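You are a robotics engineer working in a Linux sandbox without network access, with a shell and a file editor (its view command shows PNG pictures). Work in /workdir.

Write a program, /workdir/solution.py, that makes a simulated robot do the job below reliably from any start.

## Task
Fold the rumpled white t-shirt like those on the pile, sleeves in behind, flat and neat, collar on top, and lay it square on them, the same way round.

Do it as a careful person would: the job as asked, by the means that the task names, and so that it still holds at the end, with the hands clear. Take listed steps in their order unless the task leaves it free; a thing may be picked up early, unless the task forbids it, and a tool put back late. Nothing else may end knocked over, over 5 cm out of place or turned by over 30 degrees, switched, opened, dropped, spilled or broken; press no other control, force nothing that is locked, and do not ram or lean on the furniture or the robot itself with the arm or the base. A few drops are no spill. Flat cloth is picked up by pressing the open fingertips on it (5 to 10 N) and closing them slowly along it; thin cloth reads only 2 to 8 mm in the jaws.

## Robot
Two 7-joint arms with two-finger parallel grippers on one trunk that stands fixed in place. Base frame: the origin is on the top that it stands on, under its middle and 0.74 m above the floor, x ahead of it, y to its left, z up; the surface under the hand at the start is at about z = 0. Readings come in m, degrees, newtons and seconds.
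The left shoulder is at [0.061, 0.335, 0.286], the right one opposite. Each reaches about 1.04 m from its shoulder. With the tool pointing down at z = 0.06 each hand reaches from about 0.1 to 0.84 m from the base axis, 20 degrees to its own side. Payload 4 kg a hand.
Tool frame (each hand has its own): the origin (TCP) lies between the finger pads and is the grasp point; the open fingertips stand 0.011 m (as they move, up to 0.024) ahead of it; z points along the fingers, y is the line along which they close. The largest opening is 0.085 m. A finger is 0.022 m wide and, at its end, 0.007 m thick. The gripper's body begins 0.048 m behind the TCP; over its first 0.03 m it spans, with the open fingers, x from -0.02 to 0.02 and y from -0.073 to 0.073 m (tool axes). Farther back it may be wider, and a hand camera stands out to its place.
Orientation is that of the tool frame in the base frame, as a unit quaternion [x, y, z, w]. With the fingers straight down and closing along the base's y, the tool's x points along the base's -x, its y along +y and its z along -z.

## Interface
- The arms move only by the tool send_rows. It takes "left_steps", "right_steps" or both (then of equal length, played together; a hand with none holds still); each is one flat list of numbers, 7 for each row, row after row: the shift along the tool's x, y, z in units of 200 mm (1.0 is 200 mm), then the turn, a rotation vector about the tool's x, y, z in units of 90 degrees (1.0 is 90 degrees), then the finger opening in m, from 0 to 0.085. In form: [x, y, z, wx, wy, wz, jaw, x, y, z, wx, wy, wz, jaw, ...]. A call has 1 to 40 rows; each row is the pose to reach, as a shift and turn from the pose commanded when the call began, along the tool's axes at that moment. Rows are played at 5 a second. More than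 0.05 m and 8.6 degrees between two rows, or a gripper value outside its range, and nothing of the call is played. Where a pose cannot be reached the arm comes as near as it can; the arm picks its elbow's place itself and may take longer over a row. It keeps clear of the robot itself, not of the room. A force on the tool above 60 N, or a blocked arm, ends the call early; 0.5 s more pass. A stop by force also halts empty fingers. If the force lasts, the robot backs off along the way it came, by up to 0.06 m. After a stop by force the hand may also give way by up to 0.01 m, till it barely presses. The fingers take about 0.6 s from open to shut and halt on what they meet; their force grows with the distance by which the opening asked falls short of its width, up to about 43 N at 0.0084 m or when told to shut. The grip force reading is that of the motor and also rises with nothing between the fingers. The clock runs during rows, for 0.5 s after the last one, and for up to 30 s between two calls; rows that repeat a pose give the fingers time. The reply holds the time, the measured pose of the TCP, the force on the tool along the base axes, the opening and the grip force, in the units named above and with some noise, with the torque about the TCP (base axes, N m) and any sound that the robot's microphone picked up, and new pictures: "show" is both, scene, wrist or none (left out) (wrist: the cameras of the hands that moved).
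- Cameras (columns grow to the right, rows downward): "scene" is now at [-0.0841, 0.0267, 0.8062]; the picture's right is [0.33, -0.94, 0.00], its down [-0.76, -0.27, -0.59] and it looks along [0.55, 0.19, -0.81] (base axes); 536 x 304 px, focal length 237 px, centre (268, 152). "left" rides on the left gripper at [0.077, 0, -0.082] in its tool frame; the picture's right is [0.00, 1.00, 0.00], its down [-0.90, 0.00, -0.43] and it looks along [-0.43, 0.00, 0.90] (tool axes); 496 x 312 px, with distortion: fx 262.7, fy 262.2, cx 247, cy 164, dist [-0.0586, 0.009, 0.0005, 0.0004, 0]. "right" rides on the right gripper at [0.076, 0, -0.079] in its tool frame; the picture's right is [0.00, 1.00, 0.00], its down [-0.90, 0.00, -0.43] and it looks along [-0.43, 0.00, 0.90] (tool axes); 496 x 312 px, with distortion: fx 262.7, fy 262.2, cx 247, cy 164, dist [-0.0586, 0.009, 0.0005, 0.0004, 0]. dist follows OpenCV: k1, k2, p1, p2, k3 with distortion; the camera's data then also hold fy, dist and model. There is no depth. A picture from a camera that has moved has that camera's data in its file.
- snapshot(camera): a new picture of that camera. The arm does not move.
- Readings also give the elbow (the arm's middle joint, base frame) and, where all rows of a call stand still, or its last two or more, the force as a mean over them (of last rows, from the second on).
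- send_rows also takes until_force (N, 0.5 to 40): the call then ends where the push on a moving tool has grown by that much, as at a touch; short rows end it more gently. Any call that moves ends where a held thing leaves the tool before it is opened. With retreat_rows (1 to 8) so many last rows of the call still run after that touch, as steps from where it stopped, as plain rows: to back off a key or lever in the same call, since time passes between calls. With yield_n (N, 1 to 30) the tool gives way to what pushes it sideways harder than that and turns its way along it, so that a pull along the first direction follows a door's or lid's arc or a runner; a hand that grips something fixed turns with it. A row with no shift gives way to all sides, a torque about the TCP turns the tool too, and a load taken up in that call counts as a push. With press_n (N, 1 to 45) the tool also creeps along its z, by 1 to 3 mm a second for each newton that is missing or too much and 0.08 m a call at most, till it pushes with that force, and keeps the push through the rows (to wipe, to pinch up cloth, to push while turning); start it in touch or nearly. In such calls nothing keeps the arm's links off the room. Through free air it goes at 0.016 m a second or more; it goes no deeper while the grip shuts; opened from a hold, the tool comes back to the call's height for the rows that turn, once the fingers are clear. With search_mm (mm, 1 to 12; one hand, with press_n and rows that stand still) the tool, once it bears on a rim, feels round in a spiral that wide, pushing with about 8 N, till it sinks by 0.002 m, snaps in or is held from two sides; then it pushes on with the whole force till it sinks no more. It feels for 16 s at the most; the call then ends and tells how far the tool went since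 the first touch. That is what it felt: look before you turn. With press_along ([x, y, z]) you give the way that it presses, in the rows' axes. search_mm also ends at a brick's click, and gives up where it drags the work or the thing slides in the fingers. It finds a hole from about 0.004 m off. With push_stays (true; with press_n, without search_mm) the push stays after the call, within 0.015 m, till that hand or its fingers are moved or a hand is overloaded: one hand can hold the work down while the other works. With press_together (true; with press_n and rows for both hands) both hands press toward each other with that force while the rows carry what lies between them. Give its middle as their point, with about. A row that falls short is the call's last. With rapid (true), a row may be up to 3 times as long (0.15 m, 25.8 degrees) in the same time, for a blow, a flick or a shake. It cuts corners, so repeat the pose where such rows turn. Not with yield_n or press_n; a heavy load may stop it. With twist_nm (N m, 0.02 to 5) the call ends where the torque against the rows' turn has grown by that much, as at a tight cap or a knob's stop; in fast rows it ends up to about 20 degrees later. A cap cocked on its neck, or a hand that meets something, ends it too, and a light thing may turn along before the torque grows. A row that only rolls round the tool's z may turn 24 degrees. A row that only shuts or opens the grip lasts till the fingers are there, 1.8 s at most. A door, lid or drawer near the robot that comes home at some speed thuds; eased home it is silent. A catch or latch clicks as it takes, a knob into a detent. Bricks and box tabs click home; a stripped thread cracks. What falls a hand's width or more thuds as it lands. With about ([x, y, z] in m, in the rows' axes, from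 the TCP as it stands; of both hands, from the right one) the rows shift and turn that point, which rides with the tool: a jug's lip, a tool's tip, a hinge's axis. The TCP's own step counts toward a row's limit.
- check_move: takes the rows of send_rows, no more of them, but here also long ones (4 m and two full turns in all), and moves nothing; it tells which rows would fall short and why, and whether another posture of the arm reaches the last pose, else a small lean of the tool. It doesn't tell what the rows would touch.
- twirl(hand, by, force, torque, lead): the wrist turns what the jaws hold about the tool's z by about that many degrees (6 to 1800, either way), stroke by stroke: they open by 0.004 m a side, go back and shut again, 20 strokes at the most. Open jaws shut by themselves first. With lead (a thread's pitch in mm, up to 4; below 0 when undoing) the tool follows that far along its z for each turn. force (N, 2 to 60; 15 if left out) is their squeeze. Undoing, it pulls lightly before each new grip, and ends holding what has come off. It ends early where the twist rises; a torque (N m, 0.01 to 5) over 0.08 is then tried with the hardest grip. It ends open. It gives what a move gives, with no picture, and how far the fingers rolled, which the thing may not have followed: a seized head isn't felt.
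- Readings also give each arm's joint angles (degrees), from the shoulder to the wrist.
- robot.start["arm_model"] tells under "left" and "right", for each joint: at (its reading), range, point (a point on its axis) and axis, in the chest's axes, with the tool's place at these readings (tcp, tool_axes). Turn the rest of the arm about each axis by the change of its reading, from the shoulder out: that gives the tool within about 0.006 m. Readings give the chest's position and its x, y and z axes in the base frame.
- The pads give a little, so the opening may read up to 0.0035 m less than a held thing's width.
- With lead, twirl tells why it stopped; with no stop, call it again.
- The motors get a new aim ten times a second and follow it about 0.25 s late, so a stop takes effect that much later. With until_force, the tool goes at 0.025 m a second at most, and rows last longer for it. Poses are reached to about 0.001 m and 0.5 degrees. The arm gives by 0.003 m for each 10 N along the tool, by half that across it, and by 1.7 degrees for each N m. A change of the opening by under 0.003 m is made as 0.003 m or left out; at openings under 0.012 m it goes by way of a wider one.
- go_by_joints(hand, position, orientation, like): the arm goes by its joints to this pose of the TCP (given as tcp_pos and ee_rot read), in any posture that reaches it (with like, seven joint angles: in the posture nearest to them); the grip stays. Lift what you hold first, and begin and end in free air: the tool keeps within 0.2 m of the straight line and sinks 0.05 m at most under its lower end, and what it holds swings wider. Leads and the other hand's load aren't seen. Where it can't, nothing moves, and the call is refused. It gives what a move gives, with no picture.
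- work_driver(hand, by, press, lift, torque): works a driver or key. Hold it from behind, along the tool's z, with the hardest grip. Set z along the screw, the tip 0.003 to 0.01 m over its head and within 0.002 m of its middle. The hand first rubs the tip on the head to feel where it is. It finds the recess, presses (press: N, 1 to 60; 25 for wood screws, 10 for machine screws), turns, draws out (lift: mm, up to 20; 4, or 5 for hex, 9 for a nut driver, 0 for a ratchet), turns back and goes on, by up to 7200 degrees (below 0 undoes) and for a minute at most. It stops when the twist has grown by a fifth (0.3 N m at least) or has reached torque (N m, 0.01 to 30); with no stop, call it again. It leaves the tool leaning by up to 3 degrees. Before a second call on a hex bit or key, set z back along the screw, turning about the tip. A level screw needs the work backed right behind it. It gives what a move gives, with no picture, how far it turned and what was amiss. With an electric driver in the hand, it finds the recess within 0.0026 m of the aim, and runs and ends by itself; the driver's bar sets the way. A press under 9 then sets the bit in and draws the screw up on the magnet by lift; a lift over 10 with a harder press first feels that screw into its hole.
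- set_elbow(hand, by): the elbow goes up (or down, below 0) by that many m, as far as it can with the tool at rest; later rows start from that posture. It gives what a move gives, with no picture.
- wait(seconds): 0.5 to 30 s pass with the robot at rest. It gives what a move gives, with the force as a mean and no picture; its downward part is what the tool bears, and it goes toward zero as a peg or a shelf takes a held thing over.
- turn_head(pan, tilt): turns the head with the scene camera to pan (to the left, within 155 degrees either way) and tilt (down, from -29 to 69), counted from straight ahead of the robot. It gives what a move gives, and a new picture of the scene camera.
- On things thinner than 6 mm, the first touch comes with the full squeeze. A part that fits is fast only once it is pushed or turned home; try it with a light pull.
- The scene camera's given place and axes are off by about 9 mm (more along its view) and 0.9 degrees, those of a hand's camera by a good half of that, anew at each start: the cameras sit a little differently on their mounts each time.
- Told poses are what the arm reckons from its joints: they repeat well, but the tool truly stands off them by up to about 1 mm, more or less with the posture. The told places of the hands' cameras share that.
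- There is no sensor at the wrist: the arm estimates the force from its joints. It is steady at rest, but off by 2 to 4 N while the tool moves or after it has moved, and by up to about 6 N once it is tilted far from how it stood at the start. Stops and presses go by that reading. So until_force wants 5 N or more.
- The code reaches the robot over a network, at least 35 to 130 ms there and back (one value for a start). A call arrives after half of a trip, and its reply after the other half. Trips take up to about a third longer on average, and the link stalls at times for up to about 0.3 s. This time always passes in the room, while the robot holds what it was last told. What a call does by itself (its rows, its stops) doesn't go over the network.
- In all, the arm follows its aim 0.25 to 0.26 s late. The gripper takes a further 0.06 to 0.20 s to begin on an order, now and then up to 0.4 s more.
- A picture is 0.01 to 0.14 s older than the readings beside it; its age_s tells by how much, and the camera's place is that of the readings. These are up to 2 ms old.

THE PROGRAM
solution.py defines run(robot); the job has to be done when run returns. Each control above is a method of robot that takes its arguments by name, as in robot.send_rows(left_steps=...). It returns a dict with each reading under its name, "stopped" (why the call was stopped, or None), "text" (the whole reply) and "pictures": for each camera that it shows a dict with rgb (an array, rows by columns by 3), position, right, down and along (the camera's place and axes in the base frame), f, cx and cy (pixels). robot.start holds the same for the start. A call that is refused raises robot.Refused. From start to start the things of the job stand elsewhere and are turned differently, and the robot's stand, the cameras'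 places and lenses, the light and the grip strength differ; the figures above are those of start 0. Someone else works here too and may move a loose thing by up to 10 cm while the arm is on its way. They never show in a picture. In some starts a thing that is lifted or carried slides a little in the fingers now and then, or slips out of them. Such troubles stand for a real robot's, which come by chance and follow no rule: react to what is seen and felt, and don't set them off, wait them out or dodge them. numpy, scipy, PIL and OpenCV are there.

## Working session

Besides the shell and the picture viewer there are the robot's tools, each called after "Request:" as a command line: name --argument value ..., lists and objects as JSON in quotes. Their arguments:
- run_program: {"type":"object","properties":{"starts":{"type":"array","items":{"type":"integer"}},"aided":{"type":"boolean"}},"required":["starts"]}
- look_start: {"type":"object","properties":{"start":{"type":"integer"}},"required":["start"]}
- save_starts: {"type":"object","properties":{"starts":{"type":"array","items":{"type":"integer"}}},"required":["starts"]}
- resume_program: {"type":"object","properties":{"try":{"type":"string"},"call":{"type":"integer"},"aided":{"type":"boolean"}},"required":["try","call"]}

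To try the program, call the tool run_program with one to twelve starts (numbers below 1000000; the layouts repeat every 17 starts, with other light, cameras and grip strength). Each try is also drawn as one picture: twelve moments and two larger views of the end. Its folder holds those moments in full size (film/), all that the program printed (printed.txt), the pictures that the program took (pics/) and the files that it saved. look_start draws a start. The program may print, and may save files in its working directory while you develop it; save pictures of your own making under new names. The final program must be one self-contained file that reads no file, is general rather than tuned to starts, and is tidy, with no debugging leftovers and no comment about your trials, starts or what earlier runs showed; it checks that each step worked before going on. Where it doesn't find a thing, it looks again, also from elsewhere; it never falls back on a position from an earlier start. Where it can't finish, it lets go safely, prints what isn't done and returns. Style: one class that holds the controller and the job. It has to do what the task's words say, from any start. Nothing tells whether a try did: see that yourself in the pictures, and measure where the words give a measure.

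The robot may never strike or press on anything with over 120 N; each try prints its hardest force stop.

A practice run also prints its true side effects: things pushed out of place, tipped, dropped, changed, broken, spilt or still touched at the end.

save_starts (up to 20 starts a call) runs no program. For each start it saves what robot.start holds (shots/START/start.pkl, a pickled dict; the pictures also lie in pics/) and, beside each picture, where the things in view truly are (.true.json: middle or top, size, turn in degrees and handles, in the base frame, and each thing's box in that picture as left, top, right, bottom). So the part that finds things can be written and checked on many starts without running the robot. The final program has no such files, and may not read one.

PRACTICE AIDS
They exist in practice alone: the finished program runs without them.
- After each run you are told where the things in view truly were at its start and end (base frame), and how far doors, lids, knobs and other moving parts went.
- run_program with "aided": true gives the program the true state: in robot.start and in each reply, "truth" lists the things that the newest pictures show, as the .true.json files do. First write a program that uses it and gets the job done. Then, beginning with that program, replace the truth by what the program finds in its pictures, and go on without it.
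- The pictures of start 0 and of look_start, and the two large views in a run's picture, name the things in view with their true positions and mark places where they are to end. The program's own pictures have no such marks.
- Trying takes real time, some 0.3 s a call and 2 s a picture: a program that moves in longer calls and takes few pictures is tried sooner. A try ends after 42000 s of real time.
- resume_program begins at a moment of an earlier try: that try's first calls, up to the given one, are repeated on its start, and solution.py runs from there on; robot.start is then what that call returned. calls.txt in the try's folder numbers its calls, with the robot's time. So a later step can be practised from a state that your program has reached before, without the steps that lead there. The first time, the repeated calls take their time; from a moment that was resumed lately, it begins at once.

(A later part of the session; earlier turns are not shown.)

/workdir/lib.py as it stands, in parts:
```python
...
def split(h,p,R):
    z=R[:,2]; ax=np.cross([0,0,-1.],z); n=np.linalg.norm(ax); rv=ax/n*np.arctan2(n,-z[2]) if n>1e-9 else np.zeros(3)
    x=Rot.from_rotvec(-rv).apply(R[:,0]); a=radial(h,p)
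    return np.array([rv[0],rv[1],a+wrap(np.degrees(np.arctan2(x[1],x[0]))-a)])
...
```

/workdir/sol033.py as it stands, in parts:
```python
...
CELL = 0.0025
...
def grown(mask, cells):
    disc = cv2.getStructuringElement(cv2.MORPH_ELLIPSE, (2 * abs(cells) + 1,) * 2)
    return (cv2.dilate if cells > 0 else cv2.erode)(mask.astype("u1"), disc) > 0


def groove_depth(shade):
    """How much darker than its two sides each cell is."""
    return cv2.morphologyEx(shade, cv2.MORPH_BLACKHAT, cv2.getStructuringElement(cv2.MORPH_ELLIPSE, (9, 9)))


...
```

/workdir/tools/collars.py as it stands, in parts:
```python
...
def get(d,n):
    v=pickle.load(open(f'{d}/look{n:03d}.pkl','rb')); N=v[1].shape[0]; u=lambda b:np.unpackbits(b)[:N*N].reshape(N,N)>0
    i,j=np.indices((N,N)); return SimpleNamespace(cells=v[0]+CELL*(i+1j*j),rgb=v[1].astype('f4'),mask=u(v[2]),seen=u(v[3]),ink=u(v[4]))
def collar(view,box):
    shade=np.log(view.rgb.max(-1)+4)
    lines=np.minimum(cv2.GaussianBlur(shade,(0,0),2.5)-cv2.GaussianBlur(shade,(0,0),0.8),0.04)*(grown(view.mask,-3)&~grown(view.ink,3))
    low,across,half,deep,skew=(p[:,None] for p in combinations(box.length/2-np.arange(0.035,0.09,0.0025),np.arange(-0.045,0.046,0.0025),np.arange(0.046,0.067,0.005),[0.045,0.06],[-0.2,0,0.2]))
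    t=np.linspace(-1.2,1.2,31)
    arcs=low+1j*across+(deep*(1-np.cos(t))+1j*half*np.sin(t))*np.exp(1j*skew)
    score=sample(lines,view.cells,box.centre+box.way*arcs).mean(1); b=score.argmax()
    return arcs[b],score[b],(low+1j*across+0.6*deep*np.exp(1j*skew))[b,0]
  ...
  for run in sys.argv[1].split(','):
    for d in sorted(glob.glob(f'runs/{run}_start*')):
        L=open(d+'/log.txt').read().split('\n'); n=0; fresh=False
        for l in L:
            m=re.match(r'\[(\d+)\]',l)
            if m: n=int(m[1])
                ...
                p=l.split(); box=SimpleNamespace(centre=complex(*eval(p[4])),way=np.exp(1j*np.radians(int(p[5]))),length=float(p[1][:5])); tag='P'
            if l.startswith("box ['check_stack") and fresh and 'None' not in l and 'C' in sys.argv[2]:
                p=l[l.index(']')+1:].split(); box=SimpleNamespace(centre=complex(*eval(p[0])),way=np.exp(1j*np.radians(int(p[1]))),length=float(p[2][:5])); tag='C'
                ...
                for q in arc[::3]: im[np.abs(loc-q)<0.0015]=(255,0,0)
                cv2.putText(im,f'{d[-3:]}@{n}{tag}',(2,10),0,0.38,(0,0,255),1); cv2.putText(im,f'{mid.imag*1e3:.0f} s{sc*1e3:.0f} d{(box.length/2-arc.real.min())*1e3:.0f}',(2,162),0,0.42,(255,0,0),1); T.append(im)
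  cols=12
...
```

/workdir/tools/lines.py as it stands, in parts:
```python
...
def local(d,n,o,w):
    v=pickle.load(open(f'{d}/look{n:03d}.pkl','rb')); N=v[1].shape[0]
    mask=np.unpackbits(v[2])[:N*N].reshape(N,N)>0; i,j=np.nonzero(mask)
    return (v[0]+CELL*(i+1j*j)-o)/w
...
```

View /workdir/view/s.png

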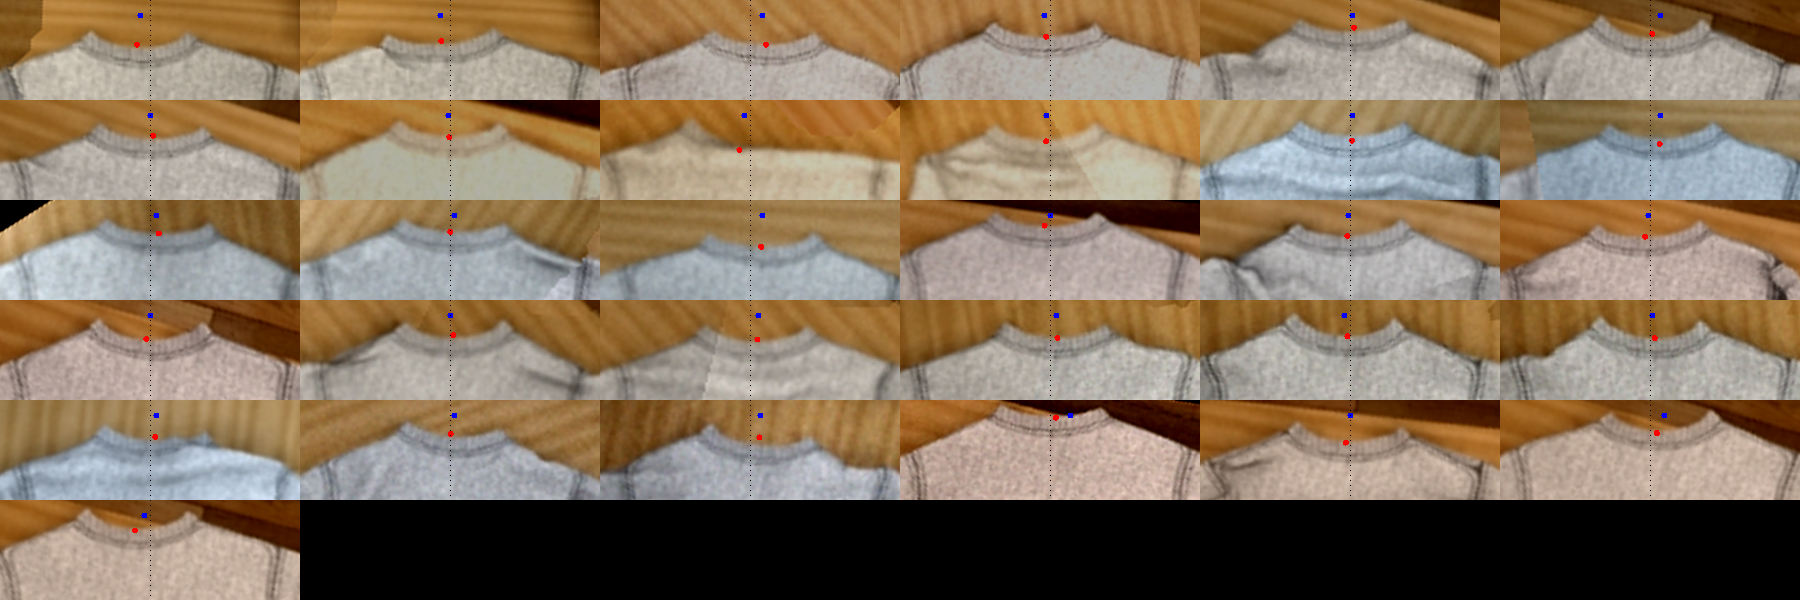

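```bash
cd /workdir; cat > tools/smooth.py <<'EOF'
import glob,re,sys,numpy as np,cv2
sys.path.insert(0,'tools'); sys.path.insert(0,'.')
from collars import *
T=[]
for run in sys.argv[1].split(','):
  for d in sorted(glob.glob(f'runs/{run}_start*')):
    L=open(d+'/log.txt').read().split('\n'); n=0
    for l in L:
        m=re.match(r'\[(\d+)\]',l)
        if m: n=int(m[1])
        if l.startswith("box ['check_stack") and 'None' not in l:
            p=l[l.index(']')+1:].split(); box=SimpleNamespace(centre=complex(*eval(p[0])),way=np.exp(1j*np.radians(int(p[1]))),length=float(p[2][:5]))
            view=get(d,n); local,ink=(view.cells-box.centre)/box.way,view.ink&grown(view.mask,-2)
            plain,shade=grown(view.mask,-3)&~grown(ink,2),np.log(view.rgb.max(-1)+4)
            bl=lambda s:cv2.GaussianBlur(shade*plain,(0,0),s)/(cv2.GaussianBlur(plain.astype('f4'),(0,0),s)+1e-4)
            fine,coarse=bl(1.3),bl(4); g=groove_depth(np.where(plain,fine,coarse))
            arc,sc,mid=collar(view,box); off=np.hypot((local.real-box.length/2)/0.085,local.imag/0.08)>1
            reg=plain&grown(view.mask,-5)&off
            a=(g[reg]>0.1).sum()*CELL**2/0.0002; b=(g[reg]>0.07).sum()*CELL**2/0.0002; c=np.std((bl(2)-bl(7))[reg]); e=np.percentile(g[reg],97)
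            step=0.0015; aa=np.arange(-0.125,0.125,step); bb=np.arange(-0.11,0.11,step); loc=-aa[:,None]-1j*bb[None,:]; at=(box.centre+box.way*loc-view.cells[0,0])/CELL
            im=cv2.remap(view.rgb,at.imag.astype('f4'),at.real.astype('f4'),cv2.INTER_CUBIC)[...,::-1]; im=np.clip((im/np.median(im[60:100,50:100])-1)*300+175,0,255).astype('u1')
            im=cv2.copyMakeBorder(im,0,30,0,6,0); cv2.putText(im,f'{d[-3:]}@{n}',(2,10),0,0.38,(0,0,255),1)
            cv2.putText(im,f'{a:.2f} {b:.2f} {c*1e3:.0f} {e*1e3:.0f}',(2,178),0,0.42,(255,255,255),1); cv2.putText(im,f'col {arc.imag.mean()*1e3:.0f} d{(box.length/2-arc.real.min())*1e3:.0f}',(2,193),0,0.42,(255,255,255),1); T.append((b,im))
T=[im for _,im in sorted(T,key=lambda t:t[0])]; cols=12
while len(T)%cols: T.append(T[0]*0)
cv2.imwrite('view/s.png',np.vstack([np.hstack(T[i:i+cols]) for i in range(0,len(T),cols)]))
EOF
python3 tools/smooth.py 033,022
```

```text
(no output)
```

View /workdir/view/s.png

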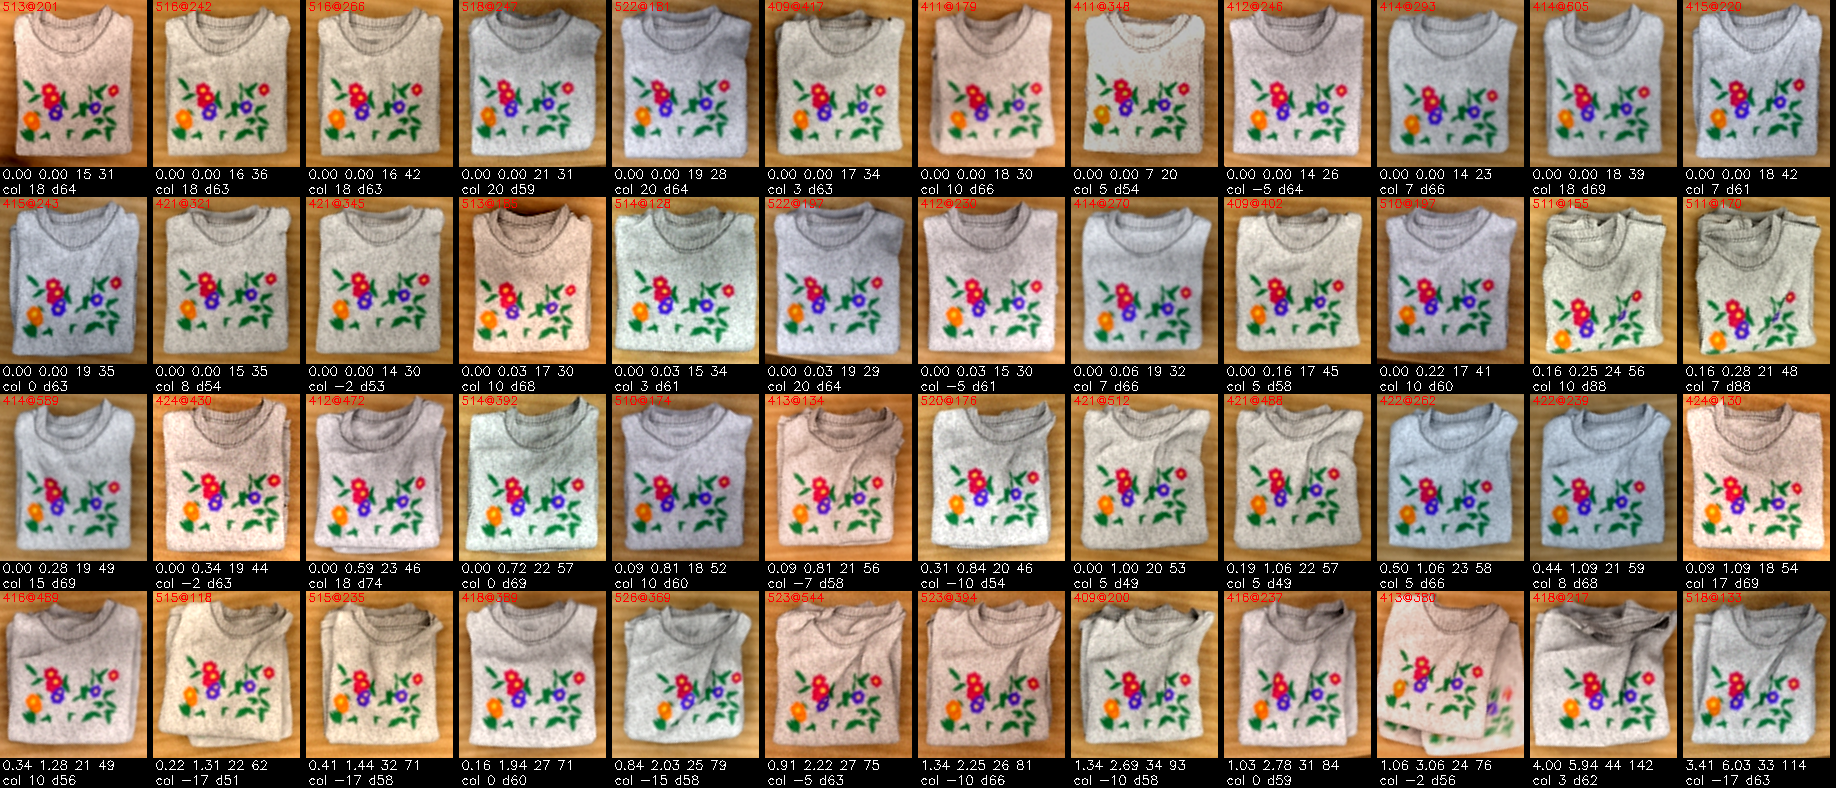

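```bash
cd /workdir && wc -l job.py && cmp job.py old_job9.py && grep -n "^    def \|^def \|^class " job.py
```

```text
1760 job.py
67:def unit(v):
71:def dot(a, b):
75:def vector(at, z):
79:def place(v):
83:def pose(at, z, yaw, lean=0j, jaw=0.0):
87:def changed(p, shift=0j, z=None, jaw=None):
91:def tool_axes(p):
100:def rotation(p):
105:def between(keys, parts):
111:def combinations(*choices):
116:def over(value, limit, scale):
121:def box_distance(at, box):
127:def rim_of(box):
132:def grid(centre, half, cell=CELL):
137:def sample(image, cells, at, order=1):
145:def grown(mask, cells):
150:def groove_depth(shade):
155:def border(mask):
161:class Mishap(Exception):
165:class Misshapen(Exception):
169:class Stuck(Exception):
173:class ShirtFolder:
174:    def __init__(self, robot):
194:    def joints(self, hand):
197:    def pose_of(self, hand, yaw_near=0.0):
204:    def chain(self, hand, q):
217:    def posture(self, hand, p):
240:    def follow(self, hand, q, poses):
254:    def strain(self, hand, q, p=None):
273:    def bar(self, hand, q):
277:    def wall_gap(self, body):
287:    def distances(a, b):
291:    def clash(self, one, other):
301:    def rows_through(self, ways, step, turn=7.5):
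313:    def steps_for(self, rows):
326:    def in_reach(self, ways):
337:    def rows_at_once(self, hand, poses):
346:    def move(self, ways, show=None, step=0.044):
372:    def rests(self, hand, step):
378:    def route(self, goals):
413:    def travel(self, goals):
429:    def parking(self, hand, other_postures, target):
442:    def room(self, at, with_pile=True):
451:    def easiest_poses(self, at, z, across, hands, leans, tip=0.0):
480:    def awkwardness(p):
484:    def rehearse(self, poses, hands, parts):
507:    def plan(self, at, z, across, sweep=SWEEP, leans=LOW_LEANS, hover=HOVER, tip=FINGER, opening=OPENING):
538:    def risk_to_pile(self, at, z, across, opening):
544:    def choose(self, plan, extra=0.0):
556:    def crowding(self, origin, way, points, margin=0.03):
561:    def placements(self, points, handled, count, margin=0.03):
586:    def hiders(self, camera):
604:    def picture(self, camera):
610:    def flattened(picture, cells, z):
625:    def top_view(self, camera, cells, z=0.004, with_pile=True, bare=True):
655:    def merged(views):
663:    def blobs(view, least=0.004):
672:    def pan_round(self, pans):
680:    def warmth(rgb, bare):
686:    def find_table(self):
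709:    def check_walls(self):
719:    def refine_edges(self, picture, cells, seen):
738:    def likely_places(self):
747:    def eye_pose(camera, height, heading, tilt=0.0):
753:    def viewpoint(self, hand, eye, target):
759:    def shoot_from(self, hand, goals):
763:    def watch(self, target, height, hands=HANDS):
779:    def calibrate(self, hand, target):
801:    def calibrate_cameras(self):
808:    def box_round(view, mask, way=None):
822:    def find_pile(self):
834:    def measure_pile(self, centre):
847:    def feel_pile(self):
861:    def box_in_view(self, hand, centre, z, way=None):
870:    def pile_in_view(self, hand, centre, top):
880:    def pile_has_moved(self):
897:    def height_from(self, one, other, cells, mask):
906:    def outlined(self, view, mask):
914:    def look(self, height=0.56, z=0.004):
940:    def pattern_distance(self, at):
944:    def mirrored(at, normal, offset):
947:    def creased_distance(self, at, normal, offset):
952:    def list_creases(self):
962:    def fitted(view, distance, guess):
974:    def recognise(self, view):
994:    def flat_fit(self, view):
1005:    def edge_near(view, at, inward, limit=0.05):
1012:    def pairs_to_hold(self, view, fit):
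1035:    def grips_on_outline(self, view):
1059:    def holds(self, hand):
1062:    def still_there(self, hand):
1075:    def pinching(p, inward, width, gap):
1082:    def approach(self, choice, opening):
1099:    def pinch(self, choice, gap, opening):
1118:    def handle(self, choice, gap=0.0005, opening=OPENING, parting=None, least=0.0):
1134:    def recovering(self):
1142:    def let_go(self):
1163:    def laying(held, inward, lifted, end, way, turn, drop, drag, stretch=0.0):
1175:    def draw_out(self, view, grips, level=0.0):
1197:    def far_ends(view, near):
1204:    def spreading_places(self):
1217:    def open_up(self, view, ends, inward):
1229:    def folding_cost(self, origin, way, drags=DRAGS[:3]):
1249:    def dragging_cost(self, origin, way, drag):
1258:    def shirt_points(self):
1262:    def places_to_lay(self, name):
1284:    def plan_laying(self, view, pairs, wanted):
1302:    def flaws(self, view, shirt):
1324:    def spread_out(self):
1367:    def side_fold(edges, side, line):
1376:    def half_fold(edges, hem, drag):
1384:    def plan_fold(self, shirt, at, z, inward, **manner):
1390:    def sticking_out(self, view, shirt, side, line):
1404:    def refit(self, view, shirt, folded):
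1420:    def fold_sides(self, shirt):
1449:    def plan_half_fold(self, shirt, edges, hem):
1459:    def fold_in_half(self, shirt):
1485:    def map_pushes(self):
1507:    def push_cost(shift, strain):
1513:    def blocking(self, cloth, spots):
1518:    def places_for_pile(self, cloth=NOTHING):
1525:    def plan_pushes(self, goals, way, cloth):
1541:    def push_pile(self, choice):
1555:    def slide_pile(self, goal, way, cloth):
1572:    def pile_astray(self):
1577:    def return_pile(self, cloth=NOTHING):
1581:    def packet(self, way):
1588:    def faults(self, box):
1609:    def shortfall(self, packet):
1613:    def insist_on(self, faults, leniency):
1619:    def packet_grips(self, packet):
1624:    def plan_carrying(self, packet, centre, way, level):
1636:    def stacking_cost(self, centre, way):
1645:    def carry(self, packet, choice):
1649:    def put_aside(self, packet):
1658:    def stack(self, way):
1684:    def check_stack(self):
1699:    def take_off(self):
1715:    def survey(self):
1730:    def fold_and_stack(self):
1748:    def run(self):
1759:def run(robot):
```

```bash
cd /workdir && sed -n 1,192p job.py
```

```text
"""Spreads out a rumpled t-shirt, folds it and lays it on the pile of folded ones.

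Places on the table are complex numbers x + iy in the base frame, directions are
complex numbers of length 1. A hand's pose is [x, y, z, yaw, lean x, lean y, jaw]:
the tool points down with its x at azimuth yaw, then its fingers tip along lean.
On the shirt, the real part runs from the hem to the collar, the imaginary part across.
"""
import re
from contextlib import contextmanager
from itertools import product
from types import SimpleNamespace

import cv2
import numpy as np
from scipy import ndimage, optimize
from scipy.sparse.csgraph import dijkstra
from scipy.spatial.transform import Rotation

HANDS = ("left", "right")
OTHER = {"left": "right", "right": "left"}
BASE = {"left": 0.06 + 0.33j, "right": 0.06 - 0.33j}
SHOULDER_Z, UPPER_ARM, FOREARM, HAND = 0.286, 0.421, 0.314, 0.31
# Balls that stand for an arm: place between shoulder (0), elbow, wrist and TCP (3), shift along the tool's x, radius.
BALLS = np.array([[0.25, 0, 0.06], [0.5, 0, 0.052], [0.75, 0, 0.05], [1, 0, 0.06], [1.25, 0, 0.055], [1.5, 0, 0.048],
                  [1.75, 0, 0.045], [2, 0, 0.055], [2.25, 0, 0.045], [2.47, 0.02, 0.052], [2.68, 0.075, 0.033],
                  [2.8, 0, 0.048], [3, 0, 0.022]], "f4")
RADII = BALLS[:, 2]
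MAST = -0.15
STAND = np.array([[0.015, 0, 0.09, 0.045], [-0.05, 0, 0.14, 0.07], [-0.12, 0, 0.14, 0.06], [-0.1, 0, 0.8, 0.115]]
                 + [[MAST, 0, z, 0.05] for z in np.arange(0.24, 0.75, 0.08)]
                 + [[b.real, b.imag, z, r] for b in BASE.values()
                    for z, r in ((0.04, 0.05), (0.12, 0.05), (0.2, 0.06), (0.286, 0.09))], "f4")
EASY_RANGE = np.radians([[-150, -15, -130, 38, -150, -103, -150], [150, 100, 130, 133, 150, 103, 150]])
RANGE_SCALE = np.radians([8, 12, 12, 4.5, 8, 4.5, 8])
LOW_LEANS = np.radians([0, 10, -10, 21, -21, 32, -32])      # about the closing line, near the table
FINE_LEANS = np.radians([0, 6, -6, 12, -12, 18, -18])       # where many layers have to be pinched evenly
HIGH_LEANS = np.radians([0, 16, 32, 46, 60, -14, -28])      # away from the arm's base, in the air
PUSH_LEANS = np.radians([[0, 6, -6, 12, -12, 20, 28], [24, 26, 28, 30, 33, 36, 40]])    # toward the pile: bare, loaded
FINGER = 0.024          # how far the shut fingertips stand ahead of the TCP
BITE = 0.032            # how far from the cloth's edge the inner finger lands
SIDE_BITE, DEEP_BITE = 0.028, 0.038
OPENING = 0.03          # of the fingers, as they come down on one or two layers of cloth
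LAG = 0.015             # how far cloth that is drawn down stays behind the hands
SWEEP = 0.03            # how far the opened fingers brush on over an edge that they have laid down
# In a fold the edge turns over only if the outer finger has landed clear of it.
SIDEWAYS, LENGTHWAYS = {"sweep": 0.02, "opening": 0.038}, {"sweep": 0.045, "opening": 0.056}
HOVER = 0.125
DRAGS = np.array([0, 0.05, 0.1, 0.15])      # how far the strip may be drawn along before it is folded in half
PUSH = 0.2              # the longest push on the pile between two looks at it
EASY_SPOT = 0.42 + 0j   # where both hands reach well
ROUNDS = 5              # how often the job is begun at the most
FEASIBLE = 12.0         # highest cost of a movement that is still tried

HALF_PATTERN = np.array([0.157j, 0.255 + 0.157j, 0.24 + 0.185j, 0.305 + 0.245j,
                         0.387 + 0.128j, 0.425 + 0.058j, 0.41 + 0.025j])
PATTERN = np.concatenate([HALF_PATTERN, HALF_PATTERN[::-1].conj()])
HALF_WIDTH, LENGTH, MIDDLE = 0.157, 0.425, 0.22
# Corners to hold the shirt by: where one lies, the way into the cloth there and how far the shirt then hangs down.
HOLDS = {"shoulders": (0.389 + 0.125j, -1, 0.389 - BITE), "hem": (0.135j, 1, LENGTH - BITE)}
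ARC = np.radians([0, 45, 90, 135, 180])
NOTHING = np.zeros(0, complex)
RIM = np.array([1 + 1j, 1j, -1 + 1j, -1, -1 - 1j, -1j, 1 - 1j, 1]) / 2
CELL = 0.0025
WHITE = -0.42 - 0.07j   # the tint of white cloth against that of the table


def unit(v):
    return v / np.maximum(np.abs(v), 1e-9)


def dot(a, b):
    return (a * np.conj(b)).real


def vector(at, z):
    return np.stack(np.broadcast_arrays(np.real(at), np.imag(at), z), -1)


def place(v):
    return v[..., 0] + 1j * v[..., 1]


def pose(at, z, yaw, lean=0j, jaw=0.0):
    return np.stack(np.broadcast_arrays(np.real(at), np.imag(at), z, yaw, np.real(lean), np.imag(lean), jaw), -1)


def changed(p, shift=0j, z=None, jaw=None):
    return pose(place(p) + shift, p[2] if z is None else z, p[3], place(p[4:]), p[6] if jaw is None else jaw)


def tool_axes(p):
    """The tool's x and z axes at a pose."""
    lean, flat = place(p[..., 4:]), np.exp(1j * p[..., 3])
    angle, way = np.abs(lean), unit(lean)
    along = dot(flat, way)
    return (vector(flat + along * way * (np.cos(angle) - 1), along * np.sin(angle)),
            vector(way * np.sin(angle), -np.cos(angle)))


def rotation(p):
    x, z = tool_axes(p)
    return Rotation.from_matrix(np.stack([x, np.cross(z, x), z], -1))


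def between(keys, parts):
    """Cuts each stretch between key poses into equal parts."""
    steps = keys[..., :-1, None, :] + np.arange(parts)[:, None] / parts * np.diff(keys, axis=-2)[..., None, :]
    return np.concatenate([steps.reshape(*keys.shape[:-2], -1, keys.shape[-1]), keys[..., -1:, :]], -2)


def combinations(*choices):
    """Every combination of the choices, as one flat array for each."""
    return [part.ravel() for part in np.meshgrid(*choices)]


def over(value, limit, scale):
    """A cost that grows with the square of what goes beyond a limit."""
    return (np.maximum(value - limit, 0) / scale) ** 2


def box_distance(at, box):
    local = (at - box.centre) / box.way
    a, b = np.abs(local.real) - box.length / 2, np.abs(local.imag) - box.width / 2
    return np.hypot(np.maximum(a, 0), np.maximum(b, 0)) + np.minimum(np.maximum(a, b), 0)


def rim_of(box):
    """Corners and middles of the sides of a box, in its own frame."""
    return RIM.real * box.length + 1j * RIM.imag * box.width


def grid(centre, half, cell=CELL):
    steps = np.arange(-half, half, cell)
    return centre + steps[:, None] + 1j * steps


def sample(image, cells, at, order=1):
    """The values of a top view at any places."""
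    index = (np.asarray(at) - cells[0, 0]) / (cells[1, 0] - cells[0, 0]).real
    values = ndimage.map_coordinates(image.astype("f4", copy=False), [index.real.ravel(), index.imag.ravel()],
                                     order=order, mode="nearest")
    return values.reshape(index.shape)


def grown(mask, cells):
    disc = cv2.getStructuringElement(cv2.MORPH_ELLIPSE, (2 * abs(cells) + 1,) * 2)
    return (cv2.dilate if cells > 0 else cv2.erode)(mask.astype("u1"), disc) > 0


def groove_depth(shade):
    """How much darker than its two sides each cell is."""
    return cv2.morphologyEx(shade, cv2.MORPH_BLACKHAT, cv2.getStructuringElement(cv2.MORPH_ELLIPSE, (9, 9)))


def border(mask):
    """Row and column of each cell round a blob, in their order."""
    contours = cv2.findContours(mask.astype("u1"), cv2.RETR_EXTERNAL, cv2.CHAIN_APPROX_NONE)[0]
    return tuple(max(contours, key=len)[:, 0, ::-1].T)


class Mishap(Exception):
    """A step did not work; the shirt has to be looked at again."""


class Misshapen(Exception):
    """The shirt has lost its shape and has to be spread out anew."""


class Stuck(Exception):
    """The job cannot go on."""


class ShirtFolder:
    def __init__(self, robot):
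        self.robot, self.now = robot, robot.start
        self.jaw, self.trail = {hand: 0.085 for hand in HANDS}, {}
        self.edges, self.pile, self.view, self.last_seen = [], None, None, None
        self.home, self.loaded, self.camera_shifts = None, False, {}
        self.load_shift, self.load_turn, self.misses = 0, 1, 0
        self.random, self.doubt, self.round = np.random.default_rng(0), 0.0, 0
        self.barred, self.shunned = {hand: np.zeros((0, 3)) for hand in HANDS}, NOTHING
        self.senses = {hand: np.sign(self.chain(hand, np.zeros(7))[1].sum(-1)) for hand in HANDS}
        self.pattern_cells = grid(MIDDLE, 0.6)
        inside = np.zeros(self.pattern_cells.shape, "u1")
        corners = (PATTERN - self.pattern_cells[0, 0]) / CELL
        cv2.fillPoly(inside, [np.round(16 * np.c_[corners.imag, corners.real]).astype("i4")], 1, shift=4)
        self.pattern_field = (CELL * (ndimage.distance_transform_edt(1 - inside)
                                      - ndimage.distance_transform_edt(inside) + inside)).astype("f4")
        self.creases = self.list_creases()
        self.folding_places = self.pushes = None

    # ---------------------------------------------------------------- the arms
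```

```bash
cd /workdir && sed -n 1300,1484p job.py
```

```text
        return min(options, key=lambda option: option.total, default=None)

    def flaws(self, view, shirt):
        """How far a shirt is from lying flat on its face where it can be folded: 1 is just good, infinite will not do."""
        local = (view.cells - shirt.origin) / shirt.way
        body = (np.abs(local.imag) < HALF_WIDTH) & (np.abs(local.real - MIDDLE) < 0.25)
        body[body] = self.pattern_distance(local[body]) < -0.006
        judged = body & (view.seen | (self.room(view.cells) < -0.005))

        def bare(part):
            return 1 - view.mask[judged & part].mean() if (judged & part).any() else 0.0

        inner = grown(view.mask, -5)
        if (bare(body) > 0.06 or shirt.match < 0.8 or bare(local.real > 0.36) > 0.3
                or (view.ink & inner).sum() * CELL ** 2 > 1.2e-4):
            return {"shape": np.inf}
        grooves = groove_depth(cv2.GaussianBlur(np.log(view.rgb[..., 2] + 4), (0, 0), 1.3)) > 0.06
        middle = inner & (np.abs(local.imag) < 0.115) & (np.abs(local.real - 0.2) < 0.168)
        return {"pleats": grooves[middle].sum() * CELL ** 2 / 0.0016,
                "corners": max(bare((side * local.imag > 0.11) & (local.real < 0.06)) for side in (1, -1)) / 0.35,
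                "ends": max(sum(bare((np.abs(local.imag - side * 0.06) < 0.04) & end) for end in (
                    local.real < 0.04, local.real > 0.375)) for side in (1, -1)) / 0.3,
                "place": (self.folding_cost(np.array([shirt.origin]), np.array([shirt.way]), DRAGS)[0][0] / FEASIBLE) ** 2}

    def spread_out(self):
        """Works on the shirt till it lies flat on its face; returns its place."""
        drawn_end, draws, lays, held_by, aim = None, 0, 0, None, NOTHING
        for _ in range(36):
            with self.recovering():
                view = self.look()
                if drawn_end is None and self.pile_astray() > 0.04:
                    self.return_pile(view.cells[view.mask][::40])
                    view = self.look()
                if drawn_end is not None and self.doubt < 2:
                    ends, inward = self.far_ends(view, drawn_end)
                    if abs(ends[0] - ends[1]) > 0.42 - 0.03 * draws:
                        self.open_up(view, ends, inward)
                        drawn_end = None
                    else:
                        drawn_end, draws = self.draw_out(view, (ends[1:], inward[1:], np.zeros(1))), draws + 1
                    continue
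                shirt = self.flat_fit(view)
                flaws = self.flaws(view, shirt)
                if flaws.get("place", 0) > 1:
                    self.shunned = np.append(self.shunned, aim)
                worst, aim = max(flaws.values()), NOTHING
                good = worst < 1 + 0.35 * max(lays - 2, 0) + 0.2 * self.doubt
                if good and (held_by == "hem" or lays > 2 or self.doubt > 1):
                    return shirt
                fit = self.recognise(view)
                pairs = self.pairs_to_hold(view, fit) if fit.match > 0.8 and view.mask.sum() * CELL ** 2 > 0.06 else []
                choice = self.plan_laying(view, [pair for pair in pairs if pair.name == "hem" or not good],
                                          "shoulders" if held_by == "hem" else "hem")
                if good and (not choice or choice.cost > 0.7 * FEASIBLE):
                    return shirt
                if choice and choice.cost <= FEASIBLE and self.doubt < 2 and (lays % 5 < 4 or worst < 3):
                    self.handle(choice)
                    self.last_seen = aim = choice.middle
                    held_by, lays = choice.name, lays + 1
                else:
                    drawn_end = self.draw_out(view, self.grips_on_outline(view))
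                    draws, lays, held_by = 0, lays + (lays % 5 == 4), None
        raise Stuck("the shirt could not be spread out flat")

    # ----------------------------------------------------------------- folding

    @staticmethod
    def side_fold(edges, side, line):
        """Ways on the shirt that turn points of one side over the line at that distance from its middle."""
        sleeve = edges.real[:, None] > 0.2
        line = line + 0.001 + 0.003 * sleeve        # the yoke folds in a wide bend, so the sleeve is taken less far
        radius = np.maximum(side * edges.imag[:, None] - SIDE_BITE - line, 0.01)
        z = FINGER + (0.75 * radius + 0.008) * np.sin(ARC) + 0.013 * ARC / np.pi
        return edges.real[:, None] + 0.013 * sleeve * ARC / np.pi + 1j * side * (line + radius * np.cos(ARC)), z, -1j * side

    @staticmethod
    def half_fold(edges, hem, drag):
        """Ways on the shirt that draw it along by the shoulders and then take them over to the middle of the hem."""
        held, off = edges[:, None] - DEEP_BITE, edges.imag - edges.imag.mean()
        radius = (hem - 0.004 + DEEP_BITE + 1j * (off + 0.004 * np.sign(off))[:, None] - held) / 2
        arc = np.r_[0, ARC]
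        z = FINGER + 0.75 * np.abs(radius) * np.sin(arc) + 0.008 + 0.01 * arc / np.pi
        return np.c_[held, held + drag + radius * (1 - np.cos(arc))], np.c_[[FINGER, FINGER], z], -1

    def plan_fold(self, shirt, at, z, inward, **manner):
        """The best way to follow ways on the shirt, pinching square to the edge or askew."""
        twists = np.array(list(product((0, 0.35, -0.35), repeat=len(at))))[..., None]
        plan = self.plan(shirt.origin + shirt.way * at, z, shirt.way * inward * np.exp(1j * twists), **manner)
        return self.choose(plan, 4 * np.abs(twists).sum((1, 2)))

    def sticking_out(self, view, shirt, side, line):
        """The points of the hem and of the sleeve, toward its shoulder, that lie well beyond a fold line."""
        local = (view.cells - shirt.origin) / shirt.way
        hidden = ~view.seen & grown(view.mask, 14) & (np.abs(local.imag) < min(shirt.reach[side], HALF_WIDTH))
        local, edges = local[view.mask | hidden & (self.pattern_distance(local) < 0)], []
        hem, local = local.real[np.abs(local.imag) < line].min(), local[side * local.imag > line + 0.018]
        for part in (local[np.abs(local.real - hem - 0.03) < 0.012], local[local.real > 0.2]):
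            if len(part) > 15:
                score = side * part.imag + 0.25 * part.real
                outer = np.sort(part.real[score > np.percentile(score, 99) - 0.02])
                along = outer[len(outer) // 2]
                edges.append(along + 1j * side * np.percentile(side * part.imag[np.abs(part.real - along) < 0.012], 98))
        return np.array(edges)

    def refit(self, view, shirt, folded):
        """The place of a shirt and how far its sides reach, after the named side, if any, has been folded in."""
        def distance(at, reach):
            one, other = (reach if side == folded else shirt.reach[side] for side in (1, -1))
            return np.max([self.pattern_distance(at), at.imag - one, -at.imag - other], axis=0)

        fits = []
        for reach in (self.pile.width / 2, HALF_WIDTH + 0.05):
            origin = view.centre - shirt.way * self.pattern_cells[distance(self.pattern_cells, reach) < 0].mean()
            fits.append(self.fitted(view, distance, [origin.real, origin.imag, np.angle(shirt.way), reach]))
        fit = min(fits, key=lambda one: one.miss - 0.03 * one.match)
        if fit.match < 0.78:
            raise Misshapen("the shirt lost its shape")
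        fit.reach = {side: fit.rest[0] if side == folded else shirt.reach[side] for side in (1, -1)}
        return fit

    def fold_sides(self, shirt):
        """Folds one side and then the other onto the back, till nothing sticks out."""
        half, folds, view, side = self.pile.width / 2 - 0.0045, 0, self.view, 0
        shirt.reach = {1: 1.0, -1: 1.0}
        sides = sorted((1, -1), key=lambda s: box_distance(shirt.origin + shirt.way * (MIDDLE + 0.2j * s), self.pile))
        for _ in range(10):
            with self.recovering():
                if view is None:
                    view = self.look()
                    shirt = self.refit(view, shirt, side)
                seen, view = view, None
                for side in sides:
                    other = shirt.reach[-side]
                    line = np.clip(2 * half - other, half - 0.008, half + 0.008) if other < half + 0.025 else half
                    edges = self.sticking_out(seen, shirt, side, line if folds < 2 else max(line, half) + 0.006)
                    if len(edges):
                        break
                else:
                    return shirt
                if folds == 5:
                    break
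                for some in (edges, edges[-1:]):
                    choice = self.plan_fold(shirt, *self.side_fold(some, side, line), **SIDEWAYS)
                    if choice.cost <= FEASIBLE and self.doubt < 2:
                        break
                self.handle(choice, opening=SIDEWAYS["opening"], parting=OPENING)
                folds += 1
        raise Misshapen("the sides do not stay folded")

    def plan_half_fold(self, shirt, edges, hem):
        """The best way to fold the strip in half, with the tools upright but for a small tilt toward the hem."""
        options = []
        for drag, later in zip(DRAGS, self.dragging_cost(shirt.origin + shirt.way * hem, shirt.way, DRAGS)):
            for leans, extra in ((FINE_LEANS - 0.12j, 0), (FINE_LEANS, 3), (LOW_LEANS - 0.06j, 6)):
                choice = self.plan_fold(shirt, *self.half_fold(edges, hem, drag), leans=leans, **LENGTHWAYS)
                choice.total, choice.drag = choice.total + extra + later, drag
                options.append(choice)
        return min(options, key=lambda option: option.total)

    def fold_in_half(self, shirt):
        """Folds the collar end of the strip over to the hem; returns the way to the packet's open end."""
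        view, strip_area = self.view, self.view.mask.sum()
        for _ in range(5):
            with self.recovering():
                if view is None:
                    view = self.look()
                    if view.mask.sum() < 0.7 * strip_area:
                        return -shirt.way
                    shirt = self.refit(view, shirt, 0)
                seen, view = view, None
                local = (seen.cells[seen.mask] - shirt.origin) / shirt.way
                hem, collar = np.percentile(local.real, [0.5, 99.8])
                hem_span, span = (np.percentile(local.imag[np.abs(local.real - end) < 0.06], [2, 98]) for end in (hem, collar))
                edges = [self.edge_near(seen, shirt.origin + shirt.way * (collar + 1j * across), -shirt.way)
                         for across in span + [0.015, -0.015]]
                if None in edges:
                    break
                choice = self.plan_half_fold(shirt, (np.array(edges) - shirt.origin) / shirt.way, hem + 1j * hem_span.mean())
                self.handle(choice, opening=LENGTHWAYS["opening"])
                self.last_seen = shirt.origin + shirt.way * (LENGTH / 4 + choice.drag)
                return -shirt.way
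        raise Misshapen("the shirt could not be folded in half")

    # ---------------------------------------------------------------- stacking
```

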